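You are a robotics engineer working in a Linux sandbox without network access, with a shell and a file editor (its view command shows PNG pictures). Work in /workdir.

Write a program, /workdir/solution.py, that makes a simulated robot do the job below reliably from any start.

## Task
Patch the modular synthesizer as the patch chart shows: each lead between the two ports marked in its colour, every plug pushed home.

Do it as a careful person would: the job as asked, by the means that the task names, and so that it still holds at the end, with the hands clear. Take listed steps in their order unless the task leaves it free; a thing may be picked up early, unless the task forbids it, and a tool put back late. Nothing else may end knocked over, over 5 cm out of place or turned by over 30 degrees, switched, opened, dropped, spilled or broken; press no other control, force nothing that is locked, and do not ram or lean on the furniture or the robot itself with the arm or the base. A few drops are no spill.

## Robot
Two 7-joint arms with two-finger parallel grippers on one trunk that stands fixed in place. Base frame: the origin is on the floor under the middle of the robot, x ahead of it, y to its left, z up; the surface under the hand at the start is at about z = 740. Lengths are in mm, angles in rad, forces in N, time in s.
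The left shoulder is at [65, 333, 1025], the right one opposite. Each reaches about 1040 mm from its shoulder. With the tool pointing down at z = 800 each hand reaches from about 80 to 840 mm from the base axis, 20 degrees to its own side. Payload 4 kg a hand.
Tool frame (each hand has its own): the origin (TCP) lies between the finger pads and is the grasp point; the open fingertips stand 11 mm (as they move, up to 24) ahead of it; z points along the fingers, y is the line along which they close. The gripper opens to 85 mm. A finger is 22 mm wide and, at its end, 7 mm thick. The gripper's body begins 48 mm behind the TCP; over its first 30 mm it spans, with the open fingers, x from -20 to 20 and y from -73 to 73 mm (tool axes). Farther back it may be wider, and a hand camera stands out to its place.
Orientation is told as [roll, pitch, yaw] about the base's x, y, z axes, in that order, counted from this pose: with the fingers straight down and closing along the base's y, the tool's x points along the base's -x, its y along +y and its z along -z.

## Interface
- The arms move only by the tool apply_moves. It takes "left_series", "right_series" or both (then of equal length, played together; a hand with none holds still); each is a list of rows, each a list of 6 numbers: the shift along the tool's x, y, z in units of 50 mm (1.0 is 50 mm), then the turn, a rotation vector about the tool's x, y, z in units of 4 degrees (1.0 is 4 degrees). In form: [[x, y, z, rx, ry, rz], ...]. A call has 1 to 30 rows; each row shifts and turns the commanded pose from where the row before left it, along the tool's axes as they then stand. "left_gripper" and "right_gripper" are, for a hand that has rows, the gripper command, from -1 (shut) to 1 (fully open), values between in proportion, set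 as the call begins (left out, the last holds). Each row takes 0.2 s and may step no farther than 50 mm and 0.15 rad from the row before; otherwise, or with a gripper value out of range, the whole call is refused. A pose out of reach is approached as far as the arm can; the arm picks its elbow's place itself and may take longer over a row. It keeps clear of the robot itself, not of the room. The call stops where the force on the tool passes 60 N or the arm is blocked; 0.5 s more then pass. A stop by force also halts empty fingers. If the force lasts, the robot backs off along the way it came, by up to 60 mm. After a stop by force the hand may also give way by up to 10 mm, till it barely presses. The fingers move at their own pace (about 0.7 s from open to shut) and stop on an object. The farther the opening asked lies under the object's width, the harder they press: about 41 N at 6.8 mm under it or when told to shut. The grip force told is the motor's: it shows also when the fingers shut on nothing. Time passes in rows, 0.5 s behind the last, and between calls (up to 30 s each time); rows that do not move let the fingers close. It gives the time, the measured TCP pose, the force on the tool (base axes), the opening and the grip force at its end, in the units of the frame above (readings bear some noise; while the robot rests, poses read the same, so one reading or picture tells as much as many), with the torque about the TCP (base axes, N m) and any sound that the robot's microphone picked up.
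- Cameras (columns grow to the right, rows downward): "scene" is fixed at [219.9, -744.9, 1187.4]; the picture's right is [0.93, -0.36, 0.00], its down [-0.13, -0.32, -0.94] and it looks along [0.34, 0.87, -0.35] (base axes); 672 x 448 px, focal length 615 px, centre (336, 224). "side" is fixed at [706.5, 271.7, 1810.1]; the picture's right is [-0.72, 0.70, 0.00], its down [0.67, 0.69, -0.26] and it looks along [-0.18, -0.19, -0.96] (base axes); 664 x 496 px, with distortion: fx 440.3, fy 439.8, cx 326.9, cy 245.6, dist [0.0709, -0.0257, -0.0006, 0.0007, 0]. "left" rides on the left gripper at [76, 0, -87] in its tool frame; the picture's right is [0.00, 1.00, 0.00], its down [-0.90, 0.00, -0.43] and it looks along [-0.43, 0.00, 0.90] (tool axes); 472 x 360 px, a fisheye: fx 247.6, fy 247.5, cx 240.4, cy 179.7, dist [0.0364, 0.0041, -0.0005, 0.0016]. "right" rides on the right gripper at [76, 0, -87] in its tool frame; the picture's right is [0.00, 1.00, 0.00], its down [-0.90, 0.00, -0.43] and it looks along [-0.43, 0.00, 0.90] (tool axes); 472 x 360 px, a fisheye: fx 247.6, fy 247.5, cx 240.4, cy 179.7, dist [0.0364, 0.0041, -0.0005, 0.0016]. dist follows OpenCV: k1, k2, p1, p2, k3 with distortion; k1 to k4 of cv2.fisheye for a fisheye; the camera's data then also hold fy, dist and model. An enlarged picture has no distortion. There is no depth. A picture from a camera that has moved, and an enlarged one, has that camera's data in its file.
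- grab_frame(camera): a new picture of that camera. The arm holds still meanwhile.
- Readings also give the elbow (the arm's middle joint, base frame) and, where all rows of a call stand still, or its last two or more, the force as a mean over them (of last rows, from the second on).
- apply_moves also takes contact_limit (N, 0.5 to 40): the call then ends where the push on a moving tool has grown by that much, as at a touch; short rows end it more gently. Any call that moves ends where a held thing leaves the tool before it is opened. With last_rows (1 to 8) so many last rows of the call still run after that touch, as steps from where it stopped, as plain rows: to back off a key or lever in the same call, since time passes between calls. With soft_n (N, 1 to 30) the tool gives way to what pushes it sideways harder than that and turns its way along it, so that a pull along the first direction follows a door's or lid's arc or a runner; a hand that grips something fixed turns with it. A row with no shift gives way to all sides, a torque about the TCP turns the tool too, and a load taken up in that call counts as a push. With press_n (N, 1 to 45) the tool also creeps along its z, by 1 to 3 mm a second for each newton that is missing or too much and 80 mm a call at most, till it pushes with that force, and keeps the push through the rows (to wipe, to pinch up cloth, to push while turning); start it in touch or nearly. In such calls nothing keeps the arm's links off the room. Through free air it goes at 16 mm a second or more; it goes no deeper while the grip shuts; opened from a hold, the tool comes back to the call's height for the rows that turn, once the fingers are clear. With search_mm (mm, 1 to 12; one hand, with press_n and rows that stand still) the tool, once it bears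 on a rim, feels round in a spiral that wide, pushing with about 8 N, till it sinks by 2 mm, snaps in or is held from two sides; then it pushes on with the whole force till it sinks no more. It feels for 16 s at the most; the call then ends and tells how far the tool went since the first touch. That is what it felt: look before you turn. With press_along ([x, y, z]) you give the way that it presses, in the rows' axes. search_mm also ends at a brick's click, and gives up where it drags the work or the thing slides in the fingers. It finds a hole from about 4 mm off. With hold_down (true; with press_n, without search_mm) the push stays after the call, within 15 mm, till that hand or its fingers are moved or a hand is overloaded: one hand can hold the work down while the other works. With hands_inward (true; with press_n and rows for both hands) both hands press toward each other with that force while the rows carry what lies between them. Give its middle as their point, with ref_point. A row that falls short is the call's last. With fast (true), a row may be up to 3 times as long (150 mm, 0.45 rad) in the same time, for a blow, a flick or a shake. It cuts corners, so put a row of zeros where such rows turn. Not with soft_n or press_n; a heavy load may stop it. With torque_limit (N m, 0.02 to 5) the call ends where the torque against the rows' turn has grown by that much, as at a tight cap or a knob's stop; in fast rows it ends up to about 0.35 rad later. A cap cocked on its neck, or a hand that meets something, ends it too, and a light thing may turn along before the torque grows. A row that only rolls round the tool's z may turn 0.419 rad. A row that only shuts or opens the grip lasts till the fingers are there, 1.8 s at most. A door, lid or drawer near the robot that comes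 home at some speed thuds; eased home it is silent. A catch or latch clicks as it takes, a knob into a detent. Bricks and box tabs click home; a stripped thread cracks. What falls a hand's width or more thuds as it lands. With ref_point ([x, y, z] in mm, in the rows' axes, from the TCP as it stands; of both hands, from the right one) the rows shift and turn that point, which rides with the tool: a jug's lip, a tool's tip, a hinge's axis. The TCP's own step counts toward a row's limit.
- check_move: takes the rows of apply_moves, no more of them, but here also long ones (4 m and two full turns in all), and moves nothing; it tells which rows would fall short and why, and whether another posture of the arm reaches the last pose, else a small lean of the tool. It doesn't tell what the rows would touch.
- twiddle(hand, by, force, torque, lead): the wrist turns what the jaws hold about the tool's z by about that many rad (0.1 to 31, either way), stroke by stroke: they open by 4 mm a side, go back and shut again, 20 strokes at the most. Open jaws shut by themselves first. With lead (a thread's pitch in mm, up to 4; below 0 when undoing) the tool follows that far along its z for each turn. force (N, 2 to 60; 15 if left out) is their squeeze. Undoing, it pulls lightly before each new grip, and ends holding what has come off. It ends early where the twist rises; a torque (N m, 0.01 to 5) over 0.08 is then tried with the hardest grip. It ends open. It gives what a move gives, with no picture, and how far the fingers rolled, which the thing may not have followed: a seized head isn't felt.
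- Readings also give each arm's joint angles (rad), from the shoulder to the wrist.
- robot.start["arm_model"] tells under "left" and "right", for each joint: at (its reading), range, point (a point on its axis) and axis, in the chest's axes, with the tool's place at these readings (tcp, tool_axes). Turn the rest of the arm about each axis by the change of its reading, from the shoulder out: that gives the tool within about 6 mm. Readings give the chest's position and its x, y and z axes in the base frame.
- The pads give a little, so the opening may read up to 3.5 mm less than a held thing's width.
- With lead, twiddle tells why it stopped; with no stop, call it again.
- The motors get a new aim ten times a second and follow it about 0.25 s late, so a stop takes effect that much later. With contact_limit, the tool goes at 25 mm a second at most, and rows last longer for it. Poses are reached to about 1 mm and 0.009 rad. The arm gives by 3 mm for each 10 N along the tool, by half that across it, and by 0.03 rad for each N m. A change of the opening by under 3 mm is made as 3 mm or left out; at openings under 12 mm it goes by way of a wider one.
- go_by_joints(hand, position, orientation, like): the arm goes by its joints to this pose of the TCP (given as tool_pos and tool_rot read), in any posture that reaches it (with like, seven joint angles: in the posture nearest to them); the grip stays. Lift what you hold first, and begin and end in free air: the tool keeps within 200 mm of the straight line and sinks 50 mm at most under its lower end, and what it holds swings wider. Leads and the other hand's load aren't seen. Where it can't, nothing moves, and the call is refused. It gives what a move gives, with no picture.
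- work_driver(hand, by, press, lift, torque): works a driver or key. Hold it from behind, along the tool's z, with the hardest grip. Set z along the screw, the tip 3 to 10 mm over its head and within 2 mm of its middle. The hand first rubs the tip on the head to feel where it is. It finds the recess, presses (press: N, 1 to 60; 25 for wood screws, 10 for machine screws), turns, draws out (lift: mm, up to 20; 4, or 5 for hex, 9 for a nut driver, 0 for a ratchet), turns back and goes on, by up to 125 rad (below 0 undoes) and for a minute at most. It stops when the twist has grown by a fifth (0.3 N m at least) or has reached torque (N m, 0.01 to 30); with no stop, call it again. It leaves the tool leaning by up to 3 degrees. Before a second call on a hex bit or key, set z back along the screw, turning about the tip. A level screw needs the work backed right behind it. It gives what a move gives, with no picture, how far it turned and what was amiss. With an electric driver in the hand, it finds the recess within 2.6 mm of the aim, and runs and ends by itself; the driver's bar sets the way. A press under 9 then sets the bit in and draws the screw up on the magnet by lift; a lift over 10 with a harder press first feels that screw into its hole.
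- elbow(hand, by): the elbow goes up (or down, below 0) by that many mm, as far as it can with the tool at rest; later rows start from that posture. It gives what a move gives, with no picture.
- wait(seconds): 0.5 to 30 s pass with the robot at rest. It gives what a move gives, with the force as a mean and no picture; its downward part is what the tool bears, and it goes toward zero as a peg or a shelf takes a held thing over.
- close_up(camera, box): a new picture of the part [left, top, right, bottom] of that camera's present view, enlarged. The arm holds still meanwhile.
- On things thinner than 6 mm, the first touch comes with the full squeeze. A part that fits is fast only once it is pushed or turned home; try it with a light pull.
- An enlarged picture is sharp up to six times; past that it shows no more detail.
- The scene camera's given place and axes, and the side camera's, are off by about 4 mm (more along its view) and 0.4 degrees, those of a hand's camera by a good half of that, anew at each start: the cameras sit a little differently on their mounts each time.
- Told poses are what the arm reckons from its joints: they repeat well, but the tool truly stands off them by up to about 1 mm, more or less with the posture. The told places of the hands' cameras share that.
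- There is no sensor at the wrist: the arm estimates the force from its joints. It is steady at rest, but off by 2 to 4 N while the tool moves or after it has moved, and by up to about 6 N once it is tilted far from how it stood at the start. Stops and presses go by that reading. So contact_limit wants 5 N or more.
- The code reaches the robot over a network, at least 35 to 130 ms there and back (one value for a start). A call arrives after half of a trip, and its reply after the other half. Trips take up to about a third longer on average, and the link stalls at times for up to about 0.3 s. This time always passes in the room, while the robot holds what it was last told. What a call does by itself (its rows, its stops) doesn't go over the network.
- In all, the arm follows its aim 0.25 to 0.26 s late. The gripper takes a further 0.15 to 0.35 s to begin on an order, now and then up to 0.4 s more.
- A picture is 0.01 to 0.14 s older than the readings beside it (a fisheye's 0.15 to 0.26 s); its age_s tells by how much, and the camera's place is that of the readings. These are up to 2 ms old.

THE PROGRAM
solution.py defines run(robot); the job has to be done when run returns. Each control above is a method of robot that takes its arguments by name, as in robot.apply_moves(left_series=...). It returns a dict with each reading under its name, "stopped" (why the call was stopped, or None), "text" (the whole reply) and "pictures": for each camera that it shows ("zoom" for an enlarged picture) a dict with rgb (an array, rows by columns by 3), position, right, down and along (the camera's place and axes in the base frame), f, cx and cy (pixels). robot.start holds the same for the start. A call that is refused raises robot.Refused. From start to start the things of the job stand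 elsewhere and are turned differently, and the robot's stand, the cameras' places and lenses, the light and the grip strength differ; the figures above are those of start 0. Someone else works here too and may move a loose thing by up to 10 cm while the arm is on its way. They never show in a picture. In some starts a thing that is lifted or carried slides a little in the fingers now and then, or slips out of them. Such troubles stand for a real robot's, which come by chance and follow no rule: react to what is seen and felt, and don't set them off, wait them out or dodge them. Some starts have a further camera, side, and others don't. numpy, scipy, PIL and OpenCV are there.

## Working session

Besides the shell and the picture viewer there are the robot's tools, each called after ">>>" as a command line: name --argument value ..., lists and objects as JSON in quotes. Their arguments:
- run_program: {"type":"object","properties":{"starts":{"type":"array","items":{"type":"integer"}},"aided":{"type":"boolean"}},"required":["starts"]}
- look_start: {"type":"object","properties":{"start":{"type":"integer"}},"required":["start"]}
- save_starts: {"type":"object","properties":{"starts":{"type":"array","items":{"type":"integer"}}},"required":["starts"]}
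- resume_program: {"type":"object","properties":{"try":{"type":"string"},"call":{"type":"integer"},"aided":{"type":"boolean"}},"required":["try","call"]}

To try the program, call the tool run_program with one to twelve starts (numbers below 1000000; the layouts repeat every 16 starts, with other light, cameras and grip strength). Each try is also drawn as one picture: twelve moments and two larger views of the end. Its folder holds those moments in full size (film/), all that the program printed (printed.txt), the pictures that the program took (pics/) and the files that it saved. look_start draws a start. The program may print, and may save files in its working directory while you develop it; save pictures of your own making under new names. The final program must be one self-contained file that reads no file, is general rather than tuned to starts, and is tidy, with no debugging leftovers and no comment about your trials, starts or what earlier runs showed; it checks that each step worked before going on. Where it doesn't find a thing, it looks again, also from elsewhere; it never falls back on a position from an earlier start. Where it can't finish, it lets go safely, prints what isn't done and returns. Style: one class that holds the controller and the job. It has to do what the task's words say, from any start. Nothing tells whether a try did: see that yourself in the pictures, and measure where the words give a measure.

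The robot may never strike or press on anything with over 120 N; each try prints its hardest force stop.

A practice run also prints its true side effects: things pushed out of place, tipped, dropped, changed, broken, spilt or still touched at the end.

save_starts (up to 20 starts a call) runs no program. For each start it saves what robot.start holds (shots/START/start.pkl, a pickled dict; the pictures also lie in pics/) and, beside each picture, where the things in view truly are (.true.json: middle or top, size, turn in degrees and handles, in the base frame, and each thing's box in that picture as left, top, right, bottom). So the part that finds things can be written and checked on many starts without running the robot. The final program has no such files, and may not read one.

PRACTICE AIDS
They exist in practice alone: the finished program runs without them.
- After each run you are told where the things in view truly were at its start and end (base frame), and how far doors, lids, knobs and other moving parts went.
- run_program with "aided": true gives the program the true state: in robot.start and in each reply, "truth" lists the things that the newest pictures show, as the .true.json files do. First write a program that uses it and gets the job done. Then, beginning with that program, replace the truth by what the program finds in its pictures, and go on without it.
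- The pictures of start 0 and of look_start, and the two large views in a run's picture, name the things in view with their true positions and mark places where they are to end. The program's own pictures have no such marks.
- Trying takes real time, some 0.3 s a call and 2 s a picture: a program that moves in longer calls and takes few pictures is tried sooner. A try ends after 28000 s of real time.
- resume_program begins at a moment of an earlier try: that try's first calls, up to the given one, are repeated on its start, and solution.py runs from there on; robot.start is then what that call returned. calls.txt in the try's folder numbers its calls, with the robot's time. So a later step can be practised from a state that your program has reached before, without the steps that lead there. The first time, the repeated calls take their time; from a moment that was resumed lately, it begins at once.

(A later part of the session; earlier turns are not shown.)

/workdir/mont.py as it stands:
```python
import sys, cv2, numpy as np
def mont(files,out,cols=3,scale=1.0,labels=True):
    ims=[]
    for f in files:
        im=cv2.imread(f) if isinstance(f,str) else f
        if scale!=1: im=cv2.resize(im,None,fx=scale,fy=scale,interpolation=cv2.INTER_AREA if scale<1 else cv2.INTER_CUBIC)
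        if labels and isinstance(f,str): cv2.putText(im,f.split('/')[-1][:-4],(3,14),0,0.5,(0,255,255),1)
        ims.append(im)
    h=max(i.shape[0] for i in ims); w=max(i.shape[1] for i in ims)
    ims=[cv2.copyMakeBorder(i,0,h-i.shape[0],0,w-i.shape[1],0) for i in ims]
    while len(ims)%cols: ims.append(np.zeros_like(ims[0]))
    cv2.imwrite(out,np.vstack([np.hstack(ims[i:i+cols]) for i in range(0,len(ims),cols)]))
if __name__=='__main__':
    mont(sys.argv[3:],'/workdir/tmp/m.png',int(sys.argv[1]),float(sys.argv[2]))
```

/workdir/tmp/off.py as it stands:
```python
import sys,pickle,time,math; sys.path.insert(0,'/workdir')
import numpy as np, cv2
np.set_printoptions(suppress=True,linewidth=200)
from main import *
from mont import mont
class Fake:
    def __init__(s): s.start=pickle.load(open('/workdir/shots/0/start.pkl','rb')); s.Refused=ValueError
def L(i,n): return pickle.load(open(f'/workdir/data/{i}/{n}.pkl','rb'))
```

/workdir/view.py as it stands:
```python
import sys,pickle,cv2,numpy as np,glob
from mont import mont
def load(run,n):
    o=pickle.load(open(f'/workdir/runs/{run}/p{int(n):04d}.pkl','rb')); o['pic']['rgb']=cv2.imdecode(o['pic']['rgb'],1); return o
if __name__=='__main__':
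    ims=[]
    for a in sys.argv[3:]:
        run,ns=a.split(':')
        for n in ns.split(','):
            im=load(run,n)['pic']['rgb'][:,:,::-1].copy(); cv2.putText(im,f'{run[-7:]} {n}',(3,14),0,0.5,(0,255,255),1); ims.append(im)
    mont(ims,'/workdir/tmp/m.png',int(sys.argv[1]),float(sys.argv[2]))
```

```bash
cd /workdir; sed -n 1000,1435p main.py
```

```text
            tool, axes = grasp.pose
        self.way_out[hand].append((tool + 60 * UP, axes))
        self.move(hand, tool + 50 * UP, axes, step=25)
        if self.touch_down(hand, 0.2 if grasp.behind else max(0.5, 2.2 - 12 * math.hypot(*axes[:2, 2]))) > 6:
            raise RuntimeError(f"the fingers came down on something beside the {colour} lead")
        self.take(hand, "across", f"the {colour} lead on the table", grasp.behind)

    def pick_up(self, colour):
        """Take a lying lead at or near a plug and lift it, or else drag it to where that can be done."""
        hand, place = self.fly_to_lead(colour)
        grasp = self.choose_grasp(hand, colour, place, close=False)
        self.missed.append(grasp.place)
        if not grasp.barred:
            self.take_lying(hand, colour, grasp)
        elif grasp.place[1] > self.wall - 70:
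            self.take_from_wall(hand, colour, *grasp.plug)
        else:
            raise RuntimeError(f"the {colour} lead lay out of the fingers' reach")
        self.missed.clear()
        self.move(hand, *self.way_out[hand].pop(), step=12)
        if self.behind[hand] <= NEAR_PLUG:
            self.lift(hand)
        else:
            self.drag(hand)

    def beside_case(self, hand, place):
        """The place, moved out to this hand's side if it is behind the synthesizer."""
        u, v, height = self.in_panel(place)
        return self.on_panel([-SIDE[hand] * max(abs(u), CASE[1] + 55) if v > CASE[2] else u, v, height])

    def drag(self, hand):
        """Drag a lead to the free table beside the synthesizer, and let go of it there."""
        place, axes = self.pose(hand)
        free = np.r_[self.panel[0][:2] + [-150, 250 * SIDE[hand]], place[2]]
        upright = from_above(-axes[:, 0])
        self.move(hand, self.beside_case(hand, place), axes, step=15)
        self.move(hand, free, upright, step=15)
        self.way_out[hand] = [self.overhead(hand, free, upright)]
        self.touch_down(hand, 2.0)
        self.grip(hand, 21)

    def lift(self, hand):
        """Lift a lead till its other plug dangles, and bring it round before the synthesizer."""
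        high, upright = self.way_out[hand].pop()
        high = self.beside_case(hand, high)
        high[2] = self.presenting(hand)[0][2]
        self.move(hand, high, self.within_reach(hand, high, upright), step=30)
        y = np.clip(high[1], -150, self.parked("left")[0][1] if hand == "left" else 100)
        self.swing(hand, [HANDOVER[0] + 20, y, high[2]], from_above(-upright[:, 0]))

    def lay_down(self, hand, colour):
        """Lay the lead that dangles from a hand out on the free table, and let go of it."""
        side, down = SIDE[hand], pointing(-90 * SIDE[hand], 90)
        leads = [place[0] for plugs in self.sighted.values() for place, _ in plugs if abs(place[1]) < 260]
        x = np.clip(min(leads, default=math.inf) - 50, HANDOVER[0] - 20, min(self.panel[0][0] - 140, HANDOVER[0] + 80))
        self.park(OTHER[hand])
        self.present(hand)
        self.glide({hand: ([x, -60 * side, self.table + 350], down)})
        self.glide({hand: ([x, 140 * side, self.table + 70], down)})
        self.way_out[hand] = [([x, 140 * side, 1030.0], down)]
        self.touch_down(hand, 2.0)
        self.grip(hand, 21)
        self.sighted[colour] = [(np.array([x, -50 * side, self.table + BARREL_RADIUS]), heading(-90 * side))]
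        self.back_out(hand)

    def presenting(self, hand):
        """The pose in which a hand lets the other plug of its lead dangle at the handover place."""
        if self.hold[hand] != "across":
            return HANDOVER + [0, 58 * SIDE[hand], 210], pointing(-90 * SIDE[hand], SLOPE)
        aside, height = (30, 330 - self.behind[hand]) if self.behind[hand] else (85, 300)
        return HANDOVER + [0, aside * SIDE[hand], height], pointing(-90 * SIDE[hand], 90)

    def present(self, hand):
        """Bring the lead that dangles from a hand to the handover place."""
        if self.hold[hand] != "across":
            self.glide({hand: self.presenting(hand)})
        elif not self.is_at(hand, *self.presenting(hand)):
            self.swing(hand, *self.presenting(hand))

    def shake_off(self, hand):
        """Turn a hand's camera underneath for a moment, so that a lead that is caught on it slides off."""
        inward, place = -90 * SIDE[hand], HANDOVER + [0, 40 * SIDE[hand], 300]
        for azimuth, slope in ((inward, 90), (-inward, 90), (-inward, 155), (-inward, 90), (inward, 90)):
            self.swing(hand, place, pointing(azimuth, slope), same_wrist=True)

    def dangling_plug(self, hand, colour):
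        """Look at the dangling plug from two sides; gives its place, its axis and the views."""
        side = SIDE[hand]
        level = pointing(-90 * side, SLOPE)
        for distance, reach, leans in ((90, 45, (14, 31)), (140, 90, (14, 31, 50, 70))):
            views = []
            for aside in (-0.5, 0.5):
                self.move(hand, HANDOVER + [aside * distance, side * (distance + 13), 5], level, opening=40)
                picture = self.zoom(hand, around(HANDOVER, [reach, reach * 0.4, reach]))
                views.append((picture, self.colour_map(picture, colour, HANDOVER)))
            span = np.arange(-reach, reach, 2.5)
            places = HANDOVER + np.stack(np.meshgrid(span, span, span), -1).reshape(-1, 3)
            axes = [-UP] + [pointing(azimuth, 90 - lean)[:, 2] for lean in leans
                            for azimuth in range(0, 360, 45 if lean < 45 else 30)]
            for score, place, axis in self.best_plugs(views, places, axes, np.ones(3), 1):
                if axis[2] < -0.1 and score > (0.55 if axis[2] < -0.75 else 0.72):
                    return place, axis, views
        raise RuntimeError(f"no {colour} plug was seen dangling")

    def dangling_grasp(self, hand, place, axis):
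        """The handiest side from which to take a plug that dangles aslant: how awkward it is, and the tool's axes."""
        facing = Rotation.align_vectors([axis], [-UP])[0].as_matrix() @ pointing(-90 * SIDE[hand], SLOPE)
        cable = place - 45 * axis + np.outer(np.arange(10, 200, 10), UP)
        holder, sides = self.pose(OTHER[hand]), []
        for spin in range(-90, 91, 15):
            axes = turn(axis, spin) @ facing
            tools = place - (PLUG_IN_TOOL + np.outer([0, 60], UP)) @ axes.T
            wrists, body = self.wrist_offset(hand, tools, axes), tools[0] + GRIPPER_CORNERS @ axes.T
            _, v, height = self.in_panel(body).T
            angles, (low, high) = self.posture(hand, tools[0], axes, True), np.transpose(self.arms[hand]["range"])
            lacking = max(0, 20 * (abs(angles - self.state[hand + "_joint angles"]).max() - 1.5),
                          300 * np.maximum(low - angles, angles - high).max() + 20,
                          WRIST_NEAR - np.linalg.norm(wrists, axis=1).min(),
                          self.table + 110 - (wrists + self.shoulder(hand))[:, 2].min(),
                          np.max(np.where(v > CASE[2] - 10, 90, 25 - PANEL_HEIGHT) - height),
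                          30 - gripper_gap((body - holder[0]) @ holder[1]).min(),
                          12 - gripper_gap((cable - tools[0]) @ axes).min())
            sides.append((abs(spin - (0, 0, 45, -45)[self.failures % 4]) / 15 + lacking, axes))
        return min(sides, key=lambda option: option[0])

    def take_dangling(self, hand, colour):
        """Take the plug that dangles from the other hand, so that it stands tip down in the fingers."""
        side, holder = SIDE[hand], OTHER[hand]
        level = pointing(-90 * side, SLOPE)
        if self.pose(hand)[0][2] > HANDOVER[2] + 80 or not self.faces_inward(hand):
            self.park(hand)
            self.present(holder)
            self.swing(hand, HANDOVER + [0, 145 * side, 70], level)
        if self.failures == 2:
            self.shake_off(holder)
        self.present(holder)
        place, axis, views = self.dangling_plug(hand, colour)
        awkward, axes = self.dangling_grasp(hand, place, axis)
        if awkward > 20 + 6 * self.failures:
            raise RuntimeError(f"the {colour} plug hangs out of the fingers' reach")
        self.glide({hand: (place - axes @ (PLUG_IN_TOOL + 40 * UP), axes)})
        picture = self.zoom(hand, around(place, [25, 15, 35]))
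        views.append((picture, self.colour_map(picture, colour, place)))
        score, place, truer = self.refine_plug(views, place, axis, np.ones(3))
        if score < 0.55:
            raise RuntimeError(f"the {colour} plug does not hang still")
        axes = Rotation.align_vectors([truer], [axis])[0].as_matrix() @ axes
        self.way_out[hand] = [(place - axes @ (PLUG_IN_TOOL + 60 * UP), axes)]
        self.move(hand, place - axes @ PLUG_IN_TOOL, axes, step=12)
        self.take(hand, "upright", f"the dangling {colour} plug")
        self.way_out[hand].clear()
        self.glide({hand: (HANDOVER + [0, 55 * side, 40], level)})

    def faces_inward(self, hand):
        """Whether a hand stands as for a handover, and not as for the panel."""
        return self.pose(hand)[1][:, 1] @ pointing(-90 * SIDE[hand], 0)[:, 1] > 0.9 and self.pose(hand)[0][0] < 460

    @staticmethod
    def gathered():
        """The poses of both hands between the handover place and the panel."""
        return {hand: (HANDOVER + [50, 75 * side, 90], pointing(-55 * side, SLOPE)) for hand, side in SIDE.items()}

    def let_dangle(self, hand):
        """Lower this hand's end of the lead under the other hand and let it go, to take its plug anew."""
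        side, holder = SIDE[hand], OTHER[hand]
        place, axes = self.presenting(holder)
        if not self.faces_inward(holder):
            self.glide(self.gathered())
        self.move_together({holder: (place - 70 * UP, axes),
                            hand: (HANDOVER + [0, 125 * side, 150], pointing(-90 * side, 50))}, step=30)
        self.move_together({holder: (place, axes),
                            hand: (HANDOVER + [0, 28 * side, 16 + self.behind[hand]], pointing(-90 * side, 28))}, step=30)
        self.grip(hand, 40)
        self.move(hand, HANDOVER + [0, 105 * side, 25], pointing(-90 * side, SLOPE), step=25)
        self.call("wait", seconds=1.5)

    # -------------------------------------------------------------- plugging

    def register(self, hand, jack):
        """Measure the panel anew with this hand's camera, which also shows whether it has been moved."""
        near = np.array([place for place in JACKS.values() if abs(place[0] - JACKS[jack][0]) < 150])
        picture = self.zoom(hand, self.on_panel(np.vstack([near + [-22, -18, 0], near + [22, 25, 0]])))
        panel = self.match_panel(picture, self.panel, 14)
        if not panel:
            rough = self.spot_panel(self.look(hand))
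            panel = rough and self.match_panel(self.zoom(hand, self.on_panel(self.corners(FIELD), rough)), rough, 14)
        if not panel:
            return None
        shift = np.linalg.norm(self.on_panel(JACKS[jack], panel) - self.on_panel(JACKS[jack]))
        self.panel = panel
        return shift

    def line_up(self, hand, jack):
        """Bring a hand before a jack, with the other one beside it if it holds the other plug; gives the side."""
        side, other = SIDE[hand], OTHER[hand]
        leading = bool(self.hold[other])
        if not leading:
            self.park(other)
        elif self.faces_inward(hand) and self.faces_inward(other):
            self.move_together(self.gathered(), step=30)
        for higher in (0, 0, 35, 70, 0):
            azimuth = self.best_approach(self.approaches(hand, jack, leading), jack, set(self.seated) - {jack})[1]
            targets = {hand: self.at_jack(jack, azimuth, 70, 75 + higher)}
            if leading:
                bearing = self.panel_yaw() + azimuth
                targets[other] = (targets[hand][0] + 165 * heading(bearing - 72 * side),
                                  pointing(bearing + 35 * side, SLOPE))
            if self.points_down(hand):
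                self.glide({hand: self.wayside(hand, targets[hand][0])})
            self.glide(targets)
            shift = self.register(hand, jack)
            if shift is not None and shift < 12:
                self.glide({hand: self.at_jack(jack, azimuth, 30, 40)})
                self.way_out[hand] = [self.at_jack(jack, azimuth, 30, 40)]
                return azimuth
        raise RuntimeError("the panel could not be made out")

    def held_ahead(self, hand, colour):
        """How far the held plug stands ahead of its usual place, from the rim of its barrel against the light panel."""
        place, axes = self.pose(hand)
        ahead, rim = unit(axes[:, 2] * [1, 1, 0]), place + axes @ (0.4 * PLUG_IN_TOOL + 0.6 * PIN_IN_TOOL)
        offsets, bearings = np.arange(-12, 12.1, 0.25), np.radians(np.linspace(-45, 45, 10))
        arc = rim + BARREL_RADIUS * (np.outer(np.sin(bearings), axes[:, 1]) - np.outer(np.cos(bearings), ahead))
        picture = self.zoom(hand, around(rim, 25))
        likeness = self.colour_map(picture, colour, rim)
        paleness = np.log(cv2.GaussianBlur(picture["rgb"].astype(np.float32), (0, 0), 1.2).min(2) + 20)

        def on_arc(image, farther):
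            return sample(image, project(picture, arc + (offsets[:, None, None] + farther) * ahead))

        scores = (np.median(on_arc(paleness, -0.7) - on_arc(paleness, 0.7), axis=1)
                  * np.minimum(1, 2 * on_arc(likeness, 7).mean(1)) * (1 - on_arc(likeness, -2).mean(1)))
        return offsets[scores.argmax()] if scores.max() > 0.35 else 0.0

    def press(self, hand, rows, force, **options):
        """Push the held plug down while the rows run; tells whether it snapped home."""
        down = self.pose(hand)[1].T @ -UP
        return "snap" in self.call("apply_moves", **{hand + "_series": rows}, press_n=force, press_along=down.tolist(),
                                   **options)["text"]

    def release(self, hand):
        """Push a seated plug down once more, and let go while still bearing on it, so that it is not drawn up."""
        down = self.pose(hand)[1].T @ -UP
        for force in (24, 10):
            shift = GIVE * down * (force - self.state[hand + "_wrist_force"][2])
            self.play({hand: [[*(shift / 200), 0, 0, 0]] * 4})
        self.grip(hand, 20)

    def rock(self, hand, angle, force):
        """Push a plug that binds in its jack while rocking it about its pin; tells whether it snapped home."""
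        phase = np.linspace(0, 2 * math.pi, 25)[:, None]
        level = np.cross([0, 1, 0], unit(PIN_IN_TOOL - PLUG_IN_TOOL))
        turns = np.diff(angle * (np.sin(phase) * [0, 1, 0] + 0.4 * np.sin(2 * phase) * level), axis=0) / 4
        rows = np.pad(turns, ((3, 2), (3, 0))).tolist()
        return self.press(hand, rows, force, ref_point=PIN_IN_TOOL.tolist())

    def seat(self, hand, jack, colour, azimuth):
        """Feel the held plug into its jack and push it home, leant a little against the way that the wrist gives."""
        self.move(hand, *self.at_jack(jack, azimuth, 0, 40), step=15)
        ahead = self.held_ahead(hand, colour)
        place, axes = self.at_jack(jack, azimuth, ahead, PIN + 8)
        leant = turn(np.cross(UP, axes[:, 2]), 1.5) @ axes
        self.way_out[hand].append((place + 6 * UP, axes))
        self.move(hand, place + (axes - leant) @ PIN_IN_TOOL, leant, step=15)
        if self.press(hand, [[0.0] * 6] * 5, 30, search_mm=8 if self.failures else 5):
            return True
        in_jack = self.pose(hand)[0][2] < place[2] - PIN
        return in_jack and (self.rock(hand, 4, 22) or self.rock(hand, 8, 30))

    def standing(self, picture, jack, colour):
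        """How well a plug of this colour fits a picture if it stands in this jack, how far it is short of home,
        and how much of its colour shows there."""
        rises = np.arange(-3.0, PIN, 0.5)
        places = self.on_panel(JACKS[jack] + (SEATED + rises[:, None]) * UP)
        likeness = self.colour_map(picture, colour, places[0])
        scores = self.plug_scores([(picture, likeness)], places, np.tile(-UP, (len(rises), 1)))
        return scores.max(), rises[scores.argmax()], sample(likeness, project(picture, places - 6 * UP)).mean()

    def judge(self, jack, fits):
        """Note a plug that is out of its jack or short of home, by how it fits several pictures."""
        scores, rises, colours = np.array(fits).T
        if scores.max() < 0.3 and np.median(colours) < 0.36:
            del self.seated[jack]
        elif scores.max() > 0.55 and rises[scores > 0.45].min() > 4:
            self.proud[jack] = rises[scores.argmax()]

    def plug_in(self, hand, jack, colour):
        """Push the plug that a hand holds upright home in a jack, let go, and see that it stands there."""
        azimuth = self.line_up(hand, jack)
        if not self.seat(hand, jack, colour, azimuth):
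            if self.failures:
                self.hold[hand] = "askew"
            raise RuntimeError(f"the {colour} plug did not go home")
        self.way_out[hand].pop()
        self.release(hand)
        self.seated[jack] = colour
        # If the plug slid up in the fingers, they may have met the panel before it was home: take it anew and push.
        if self.pose(hand)[0][2] < self.at_jack(jack, azimuth)[0][2] - 3.5:
            for up in (16, 1):
                self.move(hand, *self.at_jack(jack, azimuth, 0, up), step=8)
            self.take(hand, "upright", f"the {colour} plug in the jack")
            self.release(hand)
        self.back_out(hand)
        fits = []
        for back, up in ((70, 75), (45, 110), (90, 50)):
            self.glide({hand: self.at_jack(jack, azimuth, back, up)})
            fits.append(self.standing(self.zoom(hand, around(self.on_panel(JACKS[jack] + 20 * UP), [30, 30, 25])), jack, colour))
            if fits[-1][0] > 0.4 and fits[-1][1] < 3:
                return
        self.judge(jack, fits)
        if jack not in self.seated or jack in self.proud:
            raise RuntimeError(f"the {colour} plug does not stand home in its jack")

    def unplug(self, jack):
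        """Take a plug out of its jack with a free hand."""
        taken = set(self.seated) - {jack}
        hand = min((each for each in SIDE if not self.hold[each]),
                   key=lambda each: self.best_approach(self.approaches(each, jack, False), jack, taken)[0])
        azimuth = self.line_up(hand, jack)
        self.grip(hand, 24)
        self.move(hand, *self.at_jack(jack, azimuth, 0, self.proud.pop(jack, 0.0)), step=10)
        self.take(hand, "upright", f"the {self.seated[jack]} plug in the jack")
        del self.seated[jack]
        self.move(hand, *self.at_jack(jack, azimuth, 0, PIN + 10), step=5)
        self.back_out(hand)

    def inspect(self):
        """Look over the patched panel from several sides, and judge every plug."""
        fits = {jack: [] for jack in self.seated}
        for hand in SIDE:
            self.park(hand)
        for hand, x, y, azimuth, slope in (("right", -140, -120, 42, 46), ("right", -70, -180, 70, 46),
                                           ("left", -130, 110, -42, 48), ("left", -70, 130, -65, 58)):
            self.park(OTHER[hand])
            self.glide({hand: (self.panel[0] + [x, y, 170], pointing(azimuth, slope))})
            picture = self.zoom(hand, self.on_panel(np.vstack([self.corners(FIELD), self.corners(FIELD) + 30 * UP])))
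            self.panel = self.match_panel(picture, self.panel, 14) or self.panel
            for jack, colour in self.seated.items():
                fits[jack].append(self.standing(picture, jack, colour))
        for jack in fits:
            self.judge(jack, fits[jack])

    # ------------------------------------------------------------------- job

    def is_patched(self, pair):
        return all(jack in self.seated and jack not in self.proud for jack in pair)

    def next_step(self, colour, pair):
        """Do what the state of this lead calls for."""
        for hand in SIDE:
            self.back_out(hand)
        if self.state["left_elbow"][1] > self.wall - 130:
            self.swing("left", *self.pose("left"), same_wrist=True)
        holding = [hand for hand in SIDE if self.hold[hand]]
        unready = [hand for hold in ("across", "askew") for hand in holding if self.hold[hand] == hold]
        jacks = [jack for jack in pair if jack not in self.seated]
        proud = [jack for jack in pair if jack in self.proud]
        if proud:
            self.unplug(proud[0])
        elif len(holding) == len(jacks) and not unready:
            self.plug_in(holding[0], jacks[0], colour)
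        elif len(jacks) == 1:
            self.unplug(*set(pair) - set(jacks))
        elif len(holding) == 2:
            self.let_dangle(unready[0])
        elif holding and self.failures < 4:
            self.take_dangling(OTHER[holding[0]], colour)
        elif holding:
            self.lay_down(holding[0], colour)
        else:
            self.pick_up(colour)

    def let_go(self, colour, pair):
        """Set down whatever the hands hold of a lead that could not be patched."""
        for hand in SIDE:
            self.back_out(hand)
        if all(self.hold.values()):
            self.let_dangle("left")
        for hand in [hand for hand in SIDE if self.hold[hand]]:
            seated = [jack for jack in pair if jack in self.seated]
            if seated:
                front = self.on_panel([JACKS[seated[0]][0] - 40 * SIDE[hand], CASE[2] - 50, 0])
                self.glide({hand: (front + 70 * UP, self.pose(hand)[1])})
                self.way_out[hand] = [self.pose(hand)]
                self.move(hand, front, step=15)
                self.grip(hand, 30)
            else:
                self.lay_down(hand, colour)

    def attempt(self, step, *arguments):
        """Do a step; tells whether it went through, and prints why not."""
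        try:
            step(*arguments)
        except (RuntimeError, self.robot.Refused) as trouble:
            print(f"Trouble: {trouble}.")
            return False
        return True

    def patch(self, colour, pair):
        """Put one lead between its two jacks, trying again after each step that goes wrong."""
        self.failures = 0
        for _ in range(32):
            if self.is_patched(pair) or self.failures > 5:
                break
            self.failures = 0 if self.attempt(self.next_step, colour, pair) else self.failures + 1
        if not any(self.attempt(self.let_go, colour, pair) for _ in range(2)):
            for hand in SIDE:
                self.attempt(self.grip, hand, 30)

    def survey(self):
        """Find the panel, read the chart and sight the leads."""
        self.find_panel()
        self.chart = self.read_chart()
        self.look_for(list(self.chart))

    def work(self):
        self.attempt(self.unfold)
        any(self.attempt(self.survey) for _ in range(3))
        if not self.chart:
            print("Not done: no lead is patched.")
            return
        order = undone = self.plan_order(self.chart)
        for _ in range(3):
            for colour in undone:
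                self.patch(colour, self.chart[colour])
            self.attempt(self.inspect)
            undone = [colour for colour in order if not self.is_patched(self.chart[colour])]
            if not undone:
                break
        for hand in SIDE:
            self.attempt(self.park, hand)
        print(f"Not done, these leads are not patched: {', '.join(undone)}." if undone else "All leads are patched.")


def run(robot):
    Patcher(robot).work()
```

```bash
cd /workdir/tmp; cat top.py; ls ../runs/049_start8014/*.pkl | tail -40 | head -40 | xargs -n1 basename | tr '\n' ' '; ls ../runs/049_start8014/ | grep -v pkl
```

```text
"""top.py run [cols]: every picture of a run laid on the table, from above"""
from off import *
from view import load
import glob
run=sys.argv[1]; ims=[]
ns=[int(a) for a in sys.argv[3].split(',')] if len(sys.argv)>3 else sorted(int(f[-8:-4]) for f in glob.glob(f'/workdir/runs/{run}/p0*.pkl'))
for n in ns:
    o=load(run,n); pic=o['pic']
    im=rectify(pic,plane_grid(np.array([0,0,744.]),np.eye(3),(330,1080,200,560),1.8)).astype(np.uint8)[:,:,::-1].copy()
    cv2.putText(im,f'{n}',(3,14),0,0.5,(0,255,255),1)
    for x in range(400,1080,100): cv2.line(im,(int((x-330)/1.8),195),(int((x-330)/1.8),200),(0,255,255),1)
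    ims.append(im)
mont(ims,'/workdir/tmp/m.png',int(sys.argv[2]),1.0)
p1312.pkl p1313.pkl p1316.pkl p1319.pkl p1320.pkl p1321.pkl p1324.pkl p1327.pkl p1330.pkl p1331.pkl p1334.pkl p1335.pkl p1336.pkl p1339.pkl p1341.pkl p1363.pkl p1364.pkl p1365.pkl p1368.pkl p1369.pkl p1370.pkl p1373.pkl p1376.pkl p1377.pkl p1378.pkl p1381.pkl p1382.pkl p1385.pkl p1386.pkl p1389.pkl p1390.pkl p1393.pkl p1394.pkl p1395.pkl p1398.pkl p1400.pkl p1424.pkl p1427.pkl p1432.pkl p1434.pkl calls.txt
film
film.png
log.txt
map.npy
pics
printed.txt
solution.py
```

```bash
cd /workdir; python3 view.py 3 1.2 049_start8014:576,579,581,603,634,636; python3 -c "
from PIL import Image; print(Image.open('tmp/m.png').size)"
```

```text
(1698, 1132)
```

View /workdir/tmp/m.png

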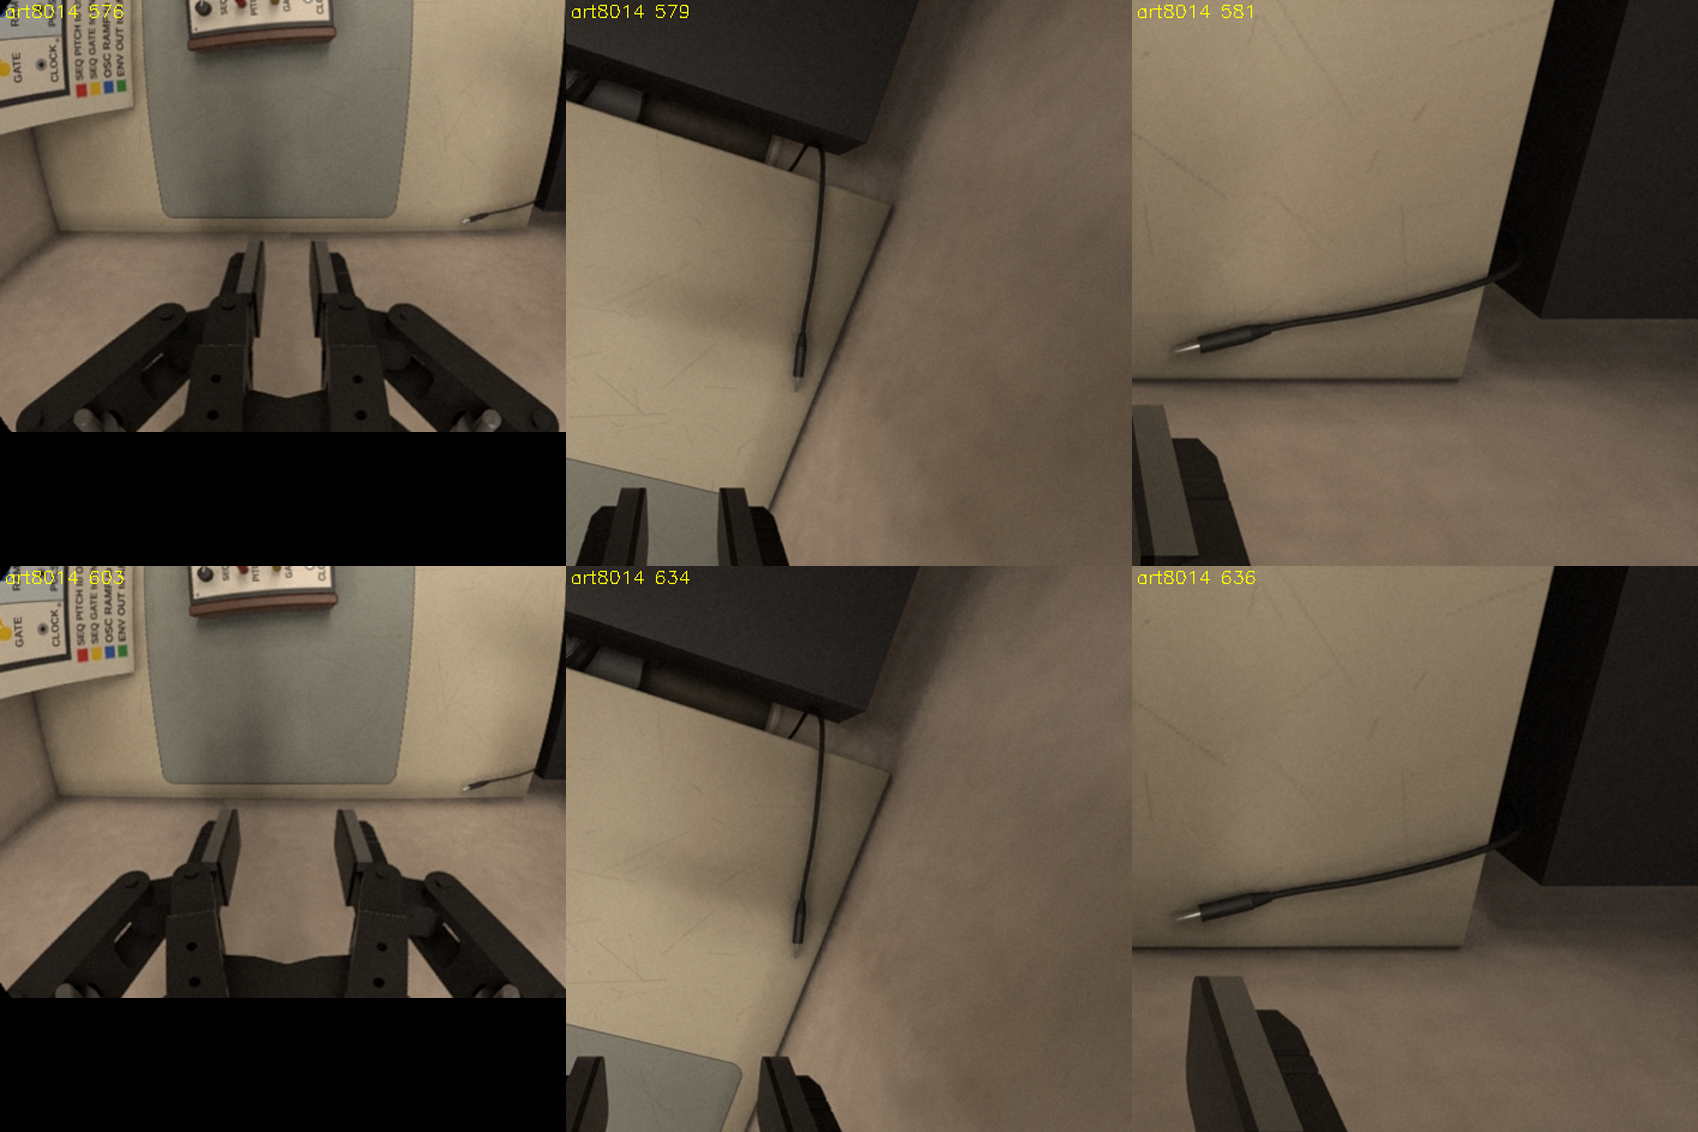

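```bash
cd /workdir; grep -n "STEP\|TROUBLE\|DROP\|lying black\|lying orange" runs/049_start8014/log.txt | awk -F: '$1<900' | uniq -f1 | head -90; ls runs/049_start8014/film
```

```text
35:## lying orange 290 0.78 [622.8 322.1 743.9] no truth; 0.78 [661.4 317.2 743.9] no truth;
37:## lying orange 60 0.93 [660.2 316.8 743.9] no truth; 0.92 [621.4 321.2 743.9] no truth;
38:## lying black 290 0.76 [696.3 308.8 743.9] no truth; 0.75 [735.8 310.3 743.9] no truth;
40:## lying black 60 0.79 [694.8 308.  743.9] no truth; 0.77 [734.3 309.4 743.9] no truth;
54:## STEP red {'left': None, 'right': None}
74:## STEP red {'left': 'across', 'right': None}
87:## STEP red {'left': 'across', 'right': 'upright'}
93:## STEP red {'left': None, 'right': 'upright'}
104:## STEP red {'left': 'upright', 'right': 'upright'}
136:## STEP red {'left': None, 'right': 'upright'}
160:## STEP yellow {'left': None, 'right': None}
183:## STEP yellow {'left': None, 'right': 'across'}
196:## STEP yellow {'left': 'upright', 'right': 'across'}
202:## STEP yellow {'left': 'upright', 'right': None}
213:## STEP yellow {'left': 'upright', 'right': 'upright'}
240:## STEP yellow {'left': None, 'right': 'upright'}
265:## STEP blue {'left': None, 'right': None}
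289:## STEP blue {'left': 'across', 'right': None}
302:## STEP blue {'left': 'across', 'right': 'upright'}
308:## STEP blue {'left': None, 'right': 'upright'}
319:## STEP blue {'left': 'upright', 'right': 'upright'}
345:## STEP blue {'left': None, 'right': 'upright'}
376:## STEP purple {'left': None, 'right': None}
399:## STEP purple {'left': None, 'right': 'across'}
412:## STEP purple {'left': 'upright', 'right': 'across'}
418:## STEP purple {'left': 'upright', 'right': None}
429:## STEP purple {'left': 'upright', 'right': 'upright'}
453:## STEP purple {'left': None, 'right': 'upright'}
479:## STEP orange {'left': None, 'right': None}
486:## lying orange 100 0.85 [620.9 318.4 743.9] no truth; 0.84 [659.7 313.7 743.9] no truth;
490:## lying orange 20 0.91 [621.1 317.9 743.9] no truth;
502:## STEP orange {'left': 'across', 'right': None}
515:## STEP orange {'left': 'across', 'right': 'upright'}
521:## STEP orange {'left': None, 'right': 'upright'}
532:## STEP orange {'left': 'upright', 'right': 'upright'}
533:## DROP right {'left': 'upright', 'right': 'upright'} ['plug_in', 'line_up', 'line_up', 'move_together', 'play']
537:## TROUBLE the lead slipped out of the right hand
538:## STEP orange {'left': 'upright', 'right': None}
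557:## STEP orange {'left': 'upright', 'right': 'upright'}
587:## STEP orange {'left': None, 'right': 'upright'}
600:## DROP right {'left': None, 'right': 'upright'} ['plug_in', 'seat', 'seat', 'move', 'move_together', 'play']
606:## TROUBLE the orange plug did not go home
607:## STEP orange {'left': None, 'right': 'upright'}
630:## STEP green {'left': None, 'right': None}
652:## STEP green {'left': None, 'right': 'across'}
665:## STEP green {'left': 'upright', 'right': 'across'}
671:## STEP green {'left': 'upright', 'right': None}
682:## STEP green {'left': 'upright', 'right': 'upright'}
706:## STEP green {'left': None, 'right': 'upright'}
737:## STEP black {'left': None, 'right': None}
744:## TROUBLE the black lead is no longer where it was
745:## STEP black {'left': None, 'right': None}
750:## lying black 290 0.62 [316.7 473.3 743.9] no truth;
752:## lying black 60 0.75 [316.4 474.  743.9] no truth;
755:## lying black 100 0.74 [317.6 472.8 743.9] no truth;
777:## TROUBLE the black lead by the wall was missed
778:## STEP black {'left': None, 'right': None}
785:## lying black 290 0.62 [316.7 473.3 743.9] no truth;
787:## lying black 60 0.75 [316.2 473.9 743.9] no truth;
791:## lying black 290 0.52 [ 649.4 -334.5  743.9] no truth; 0.47 [ 570.9 -335.1  743.9] no truth;
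800:## lying black 290 0.48 [ 440.9 -277.3  743.9] no truth;
808:## lying black 290 0.50 [722.5 -34.3 743.9] no truth;
813:## lying black 290 0.72 [316.1 471.8 743.9] no truth;
817:## lying black 290 0.57 [436.2 157.8 743.9] no truth; 0.54 [358.7 157.6 743.9] no truth;
823:## lying black 100 0.75 [317.5 472.6 743.9] no truth;
845:## TROUBLE the black lead by the wall was missed
846:## STEP black {'left': None, 'right': None}
853:## lying black 290 0.61 [316.1 472.9 743.9] no truth;
855:## lying black 60 0.76 [318.2 474.1 743.9] no truth;
859:## lying black 290 0.51 [ 650.5 -333.2  743.9] no truth; 0.46 [ 572.3 -334.1  743.9] no truth;
868:## lying black 290 0.49 [ 441.1 -276.3  743.9] no truth; 0.47 [593.5 -59.8 743.9] no truth;
880:## lying black 290 0.77 [314.9 471.2 743.9] no truth; 0.49 [570.8 241.4 743.9] no truth;
885:## lying black 290 0.56 [434.4 159.6 743.9] no truth; 0.53 [357.  159.1 743.9] no truth;
891:## lying black 100 0.72 [317.3 472.7 743.9] no truth;
00_0s.png
01_61s.png
02_156s.png
03_258s.png
04_505s.png
05_781s.png
06_1067s.png
07_1322s.png
08_1823s.png
09_2252s.png
10_2926s.png
11_3242s.png
```

View /workdir/runs/049_start8014/film.png

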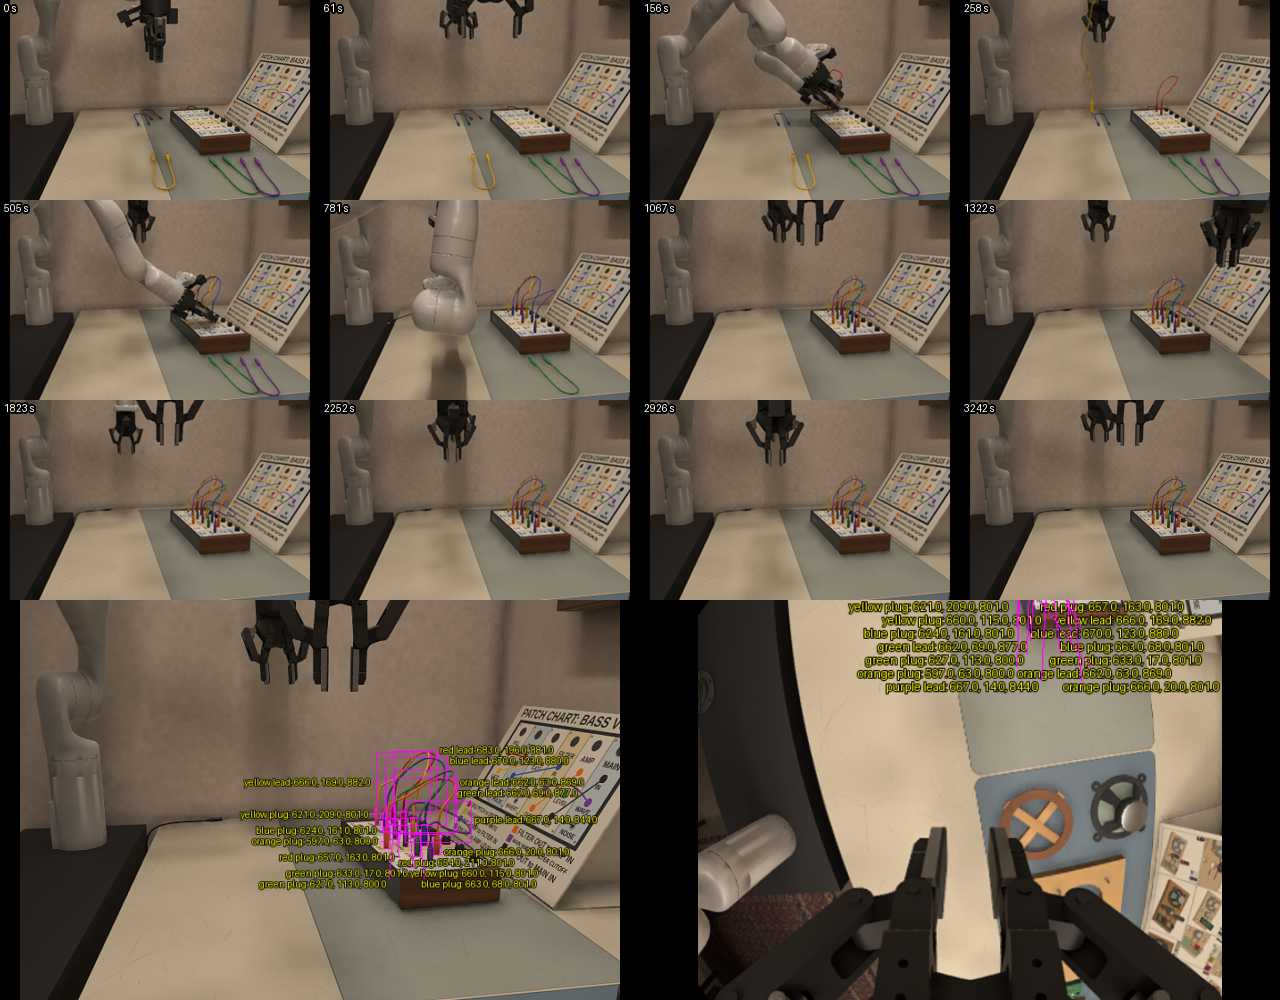

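```bash
cd /workdir; sed -n 1,60p runs/049_start8014/log.txt | cut -c1-170 | grep -n "close_up\|grab\|##"; sed -n 479,503p runs/049_start8014/log.txt | cut -c1-200
```

```text
3:3 close_up {'camera': 'right', 'box': [127, 200, 351, 295]}
4:## calib right True [-1.9 -1.4  3.4]
6:5 close_up {'camera': 'left', 'box': [130, 200, 353, 294]}
7:## calib left True [-2.6  0.6  0.6]
11:9 grab_frame {'camera': 'left'}
13:11 grab_frame {'camera': 'left'}
14:12 close_up {'camera': 'left', 'box': [106, 31, 364, 243]}
15:## panel [627.4  89.7 788.7] 3.6 [ 0.2 -0.1]
18:15 grab_frame {'camera': 'left'}
19:16 close_up {'camera': 'left', 'box': [87, 12, 320, 175]}
21:18 grab_frame {'camera': 'left'}
22:19 close_up {'camera': 'left', 'box': [84, 18, 327, 182]}
27:24 grab_frame {'camera': 'left'}
28:## wall 500.7129877502217 411.0 card [871.6 102.  880.4]
29:## lying red 290 0.77 [491.  305.2 743.9] no truth; 0.76 [530.6 311.6 743.9] no truth;
30:25 close_up {'camera': 'left', 'box': [258, 32, 377, 154]}
31:## lying red 60 0.94 [490.6 304.7 743.9] no truth; 0.94 [530.  311.1 743.9] no truth;
32:## lying blue 290 0.71 [433.  235.9 743.9] no truth; 0.64 [473.1 236.8 743.9] no truth;
33:26 close_up {'camera': 'left', 'box': [298, 0, 411, 116]}
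34:## lying blue 60 0.95 [432.  235.4 743.9] no truth; 0.94 [472.  236.5 743.9] no truth;
35:## lying orange 290 0.78 [622.8 322.1 743.9] no truth; 0.78 [661.4 317.2 743.9] no truth;
36:27 close_up {'camera': 'left', 'box': [167, 45, 292, 163]}
37:## lying orange 60 0.93 [660.2 316.8 743.9] no truth; 0.92 [621.4 321.2 743.9] no truth;
38:## lying black 290 0.76 [696.3 308.8 743.9] no truth; 0.75 [735.8 310.3 743.9] no truth;
39:28 close_up {'camera': 'left', 'box': [120, 34, 241, 156]}
40:## lying black 60 0.79 [694.8 308.  743.9] no truth; 0.77 [734.3 309.4 743.9] no truth;
43:31 grab_frame {'camera': 'right'}
44:## lying yellow 290 0.78 [485.4 -79.4 743.9] no truth; 0.72 [445.7 -75.7 743.9] no truth;
45:32 close_up {'camera': 'right', 'box': [98, 0, 217, 121]}
46:## lying yellow 60 0.94 [485.9 -79.6 743.9] no truth; 0.93 [446.2 -76.2 743.9] no truth;
47:## lying green 290 0.77 [ 635.4 -122.3  743.9] no truth; 0.76 [ 595.6 -125.9  743.9] no truth;
48:33 close_up {'camera': 'right', 'box': [196, 24, 322, 145]}
49:## lying green 60 0.92 [ 596.1 -126.5  743.9] no truth; 0.92 [ 635.8 -122.9  743.9] no truth;
50:## lying purple 290 0.80 [ 673.7 -137.9  743.9] no truth; 0.80 [ 710.8 -145.4  743.9] no truth;
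51:34 close_up {'camera': 'right', 'box': [224, 34, 347, 155]}
52:## lying purple 60 0.93 [ 711.6 -145.5  743.9] no truth; 0.92 [ 674.5 -138.3  743.9] no truth;
53:## order ['red', 'yellow', 'blue', 'purple', 'orange', 'green', 'black'] {'red': [(0, 0), (1, 0)], 'yellow': [(0, 1), (2, 0)], 'blue': [(1, 1), (3, 0)], 'green': [(2, 1),
54:## STEP red {'left': None, 'right': None}
57:37 close_up {'camera': 'left', 'box': [142, 7, 357, 217]}
58:## lying red 100 0.86 [529.7 307.3 743.9] no truth; 0.86 [490.3 301.  743.9] no truth;
59:## grasp c1.2 behind 0.0 [529.7 307.3] lean[0. 0.]
## STEP orange {'left': None, 'right': None}
368 t666 go_by |r n0 [536.2 -87.3 924.6] w19.9 F[-1. -0. -3.] q[ 0.7  0.5  0.4  2.4  0.3 -0.6 -0.3] el[ 206. -209. 1400.] 
369 t670 go_by |r n0 [ 518.2 -124.7  955.9] w19.9 F[-2.  1. -2.] q[ 0.6  0.4  0.6  2.4  1.2 -0.9 -0.7] el[ 200. -247. 1413.] 
370 t672 go_by |r n0 [ 502.7 -157.3  982.3] w19.9 F[ 1.  2. -5.] q[ 0.4  0.4  0.7  2.2  1.6 -1.1 -0.8] el[ 208. -271. 1414.] 
371 t675 go_by |r n0 [ 450.  -264.4 1070.3] w19.9 F[-1.  0. -2.] q[ 1.   0.3  1.3  1.6  2.7 -1.5 -1.4] el[ 145. -224. 1423.] 
372 t685 go_by |l n0 [ 620.9  321.  1030.4] w19.6 F[0. 1. 1.] q[ 0.3  0.7  0.6  1.   2.8 -1.5  2. ] el[ 314.  255. 1352.] 
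373 close_up {'camera': 'left', 'box': [123, 4, 342, 218]}
## lying orange 100 0.85 [620.9 318.4 743.9] no truth; 0.84 [659.7 313.7 743.9] no truth;
## grasp c0.6 behind 0.0 [620.9 318.4] lean[0. 0.]
374 t688 apply |l n6 [621.2 319.2 865. ] w19.6 F[ 0. -1.  2.] q[ 0.3  0.8  0.6  1.4  2.7 -1.1  2.1] el[ 351.  239. 1315.] 
375 close_up {'camera': 'left', 'box': [146, 64, 322, 231]}
## lying orange 20 0.91 [621.1 317.9 743.9] no truth;
## grasp c6.7 behind 0.0 [621.1 317.9] lean[0. 0.]
376 t689 apply |l n4 [621.  318.2 815.2] w19.6 F[1. 0. 2.] q[ 0.3  0.9  0.6  1.4  2.7 -1.   2.1] el[ 369.  234. 1294.] 
377 t692 apply |l n10 [621.6 318.4 775.2] w19.6 F[0. 0. 2.] q[ 0.3  0.9  0.5  1.4  2.6 -0.9  2.1] el[ 385.  234. 1275.] 
378 t694 apply |l n17 [620.9 317.9 764.3] w17.8 F[-0. -0.  2.] q[ 0.3  0.9  0.5  1.4  2.6 -0.9  2.1] el[ 389.  234. 1269.] stopped in row 11 (left hand): the force on the tool changed by as much as wa
379 t696 apply |l n9 [620.9 318.  764.3] w17.8 F[-1. -0.  3.] q[ 0.3  0.9  0.5  1.4  2.6 -0.9  2.1] el[ 389.  234. 1269.] stopped in row 4 (left hand): the force on the tool changed by as much as was 
380 t697 apply |l n2 [620.8 317.8 766.5] w17.8 F[-1.  0.  1.] q[ 0.3  0.9  0.5  1.4  2.6 -0.9  2.1] el[ 388.  234. 1271.] 
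## touch 0.8
381 t698 apply |l n1 [620.8 317.9 766.5] w8.8 F[-1.  0.  1.] q[ 0.3  0.9  0.5  1.4  2.6 -0.9  2.1] el[ 388.  234. 1271.] 
382 t700 apply |l n8 [621.4 318.  825.4] w8.8 F[ 0.  0. -0.] q[ 0.3  0.9  0.6  1.4  2.7 -1.   2.1] el[ 366.  235. 1298.] 
383 t704 apply |l n16 [ 620.6  320.2 1164.3] w8.8 F[-1.  0.  1.] q[ 0.2  0.7  0.6  0.5  2.7 -1.9  1.9] el[ 323.  286. 1351.] MARGIN j6 0.09 
384 t707 go_by |l n0 [ 420.2  318.4 1165.4] w8.8 F[ 1.  0. -0.] q[ 1.1  0.2  1.4  1.4  2.9 -1.7  2. ] el[ 118.  243. 1432.] MARGIN j5 0.15 
## STEP orange {'left': 'across', 'right': None}
385 t719 go_by |l n0 [ 400.4   84.7 1165.1] w8.8 F[0. 1. 0.] q[ 1.3  0.3  1.   1.2  2.8 -1.8 -1.9] el[ 110.  193. 1419.] 
```

```bash
cd /workdir; python3 view.py 3 1.2 049_start8014:24,27,28,373,375,573; ls runs/049_start8014/p03[7-9]*.pkl runs/049_start8014/p04[0-2]*.pkl | xargs -n1 basename | tr '\n' ' '
```

```text
p0373.pkl p0375.pkl p0388.pkl p0390.pkl p0392.pkl p0402.pkl p0404.pkl p0406.pkl p0420.pkl p0422.pkl p0425.pkl 
```

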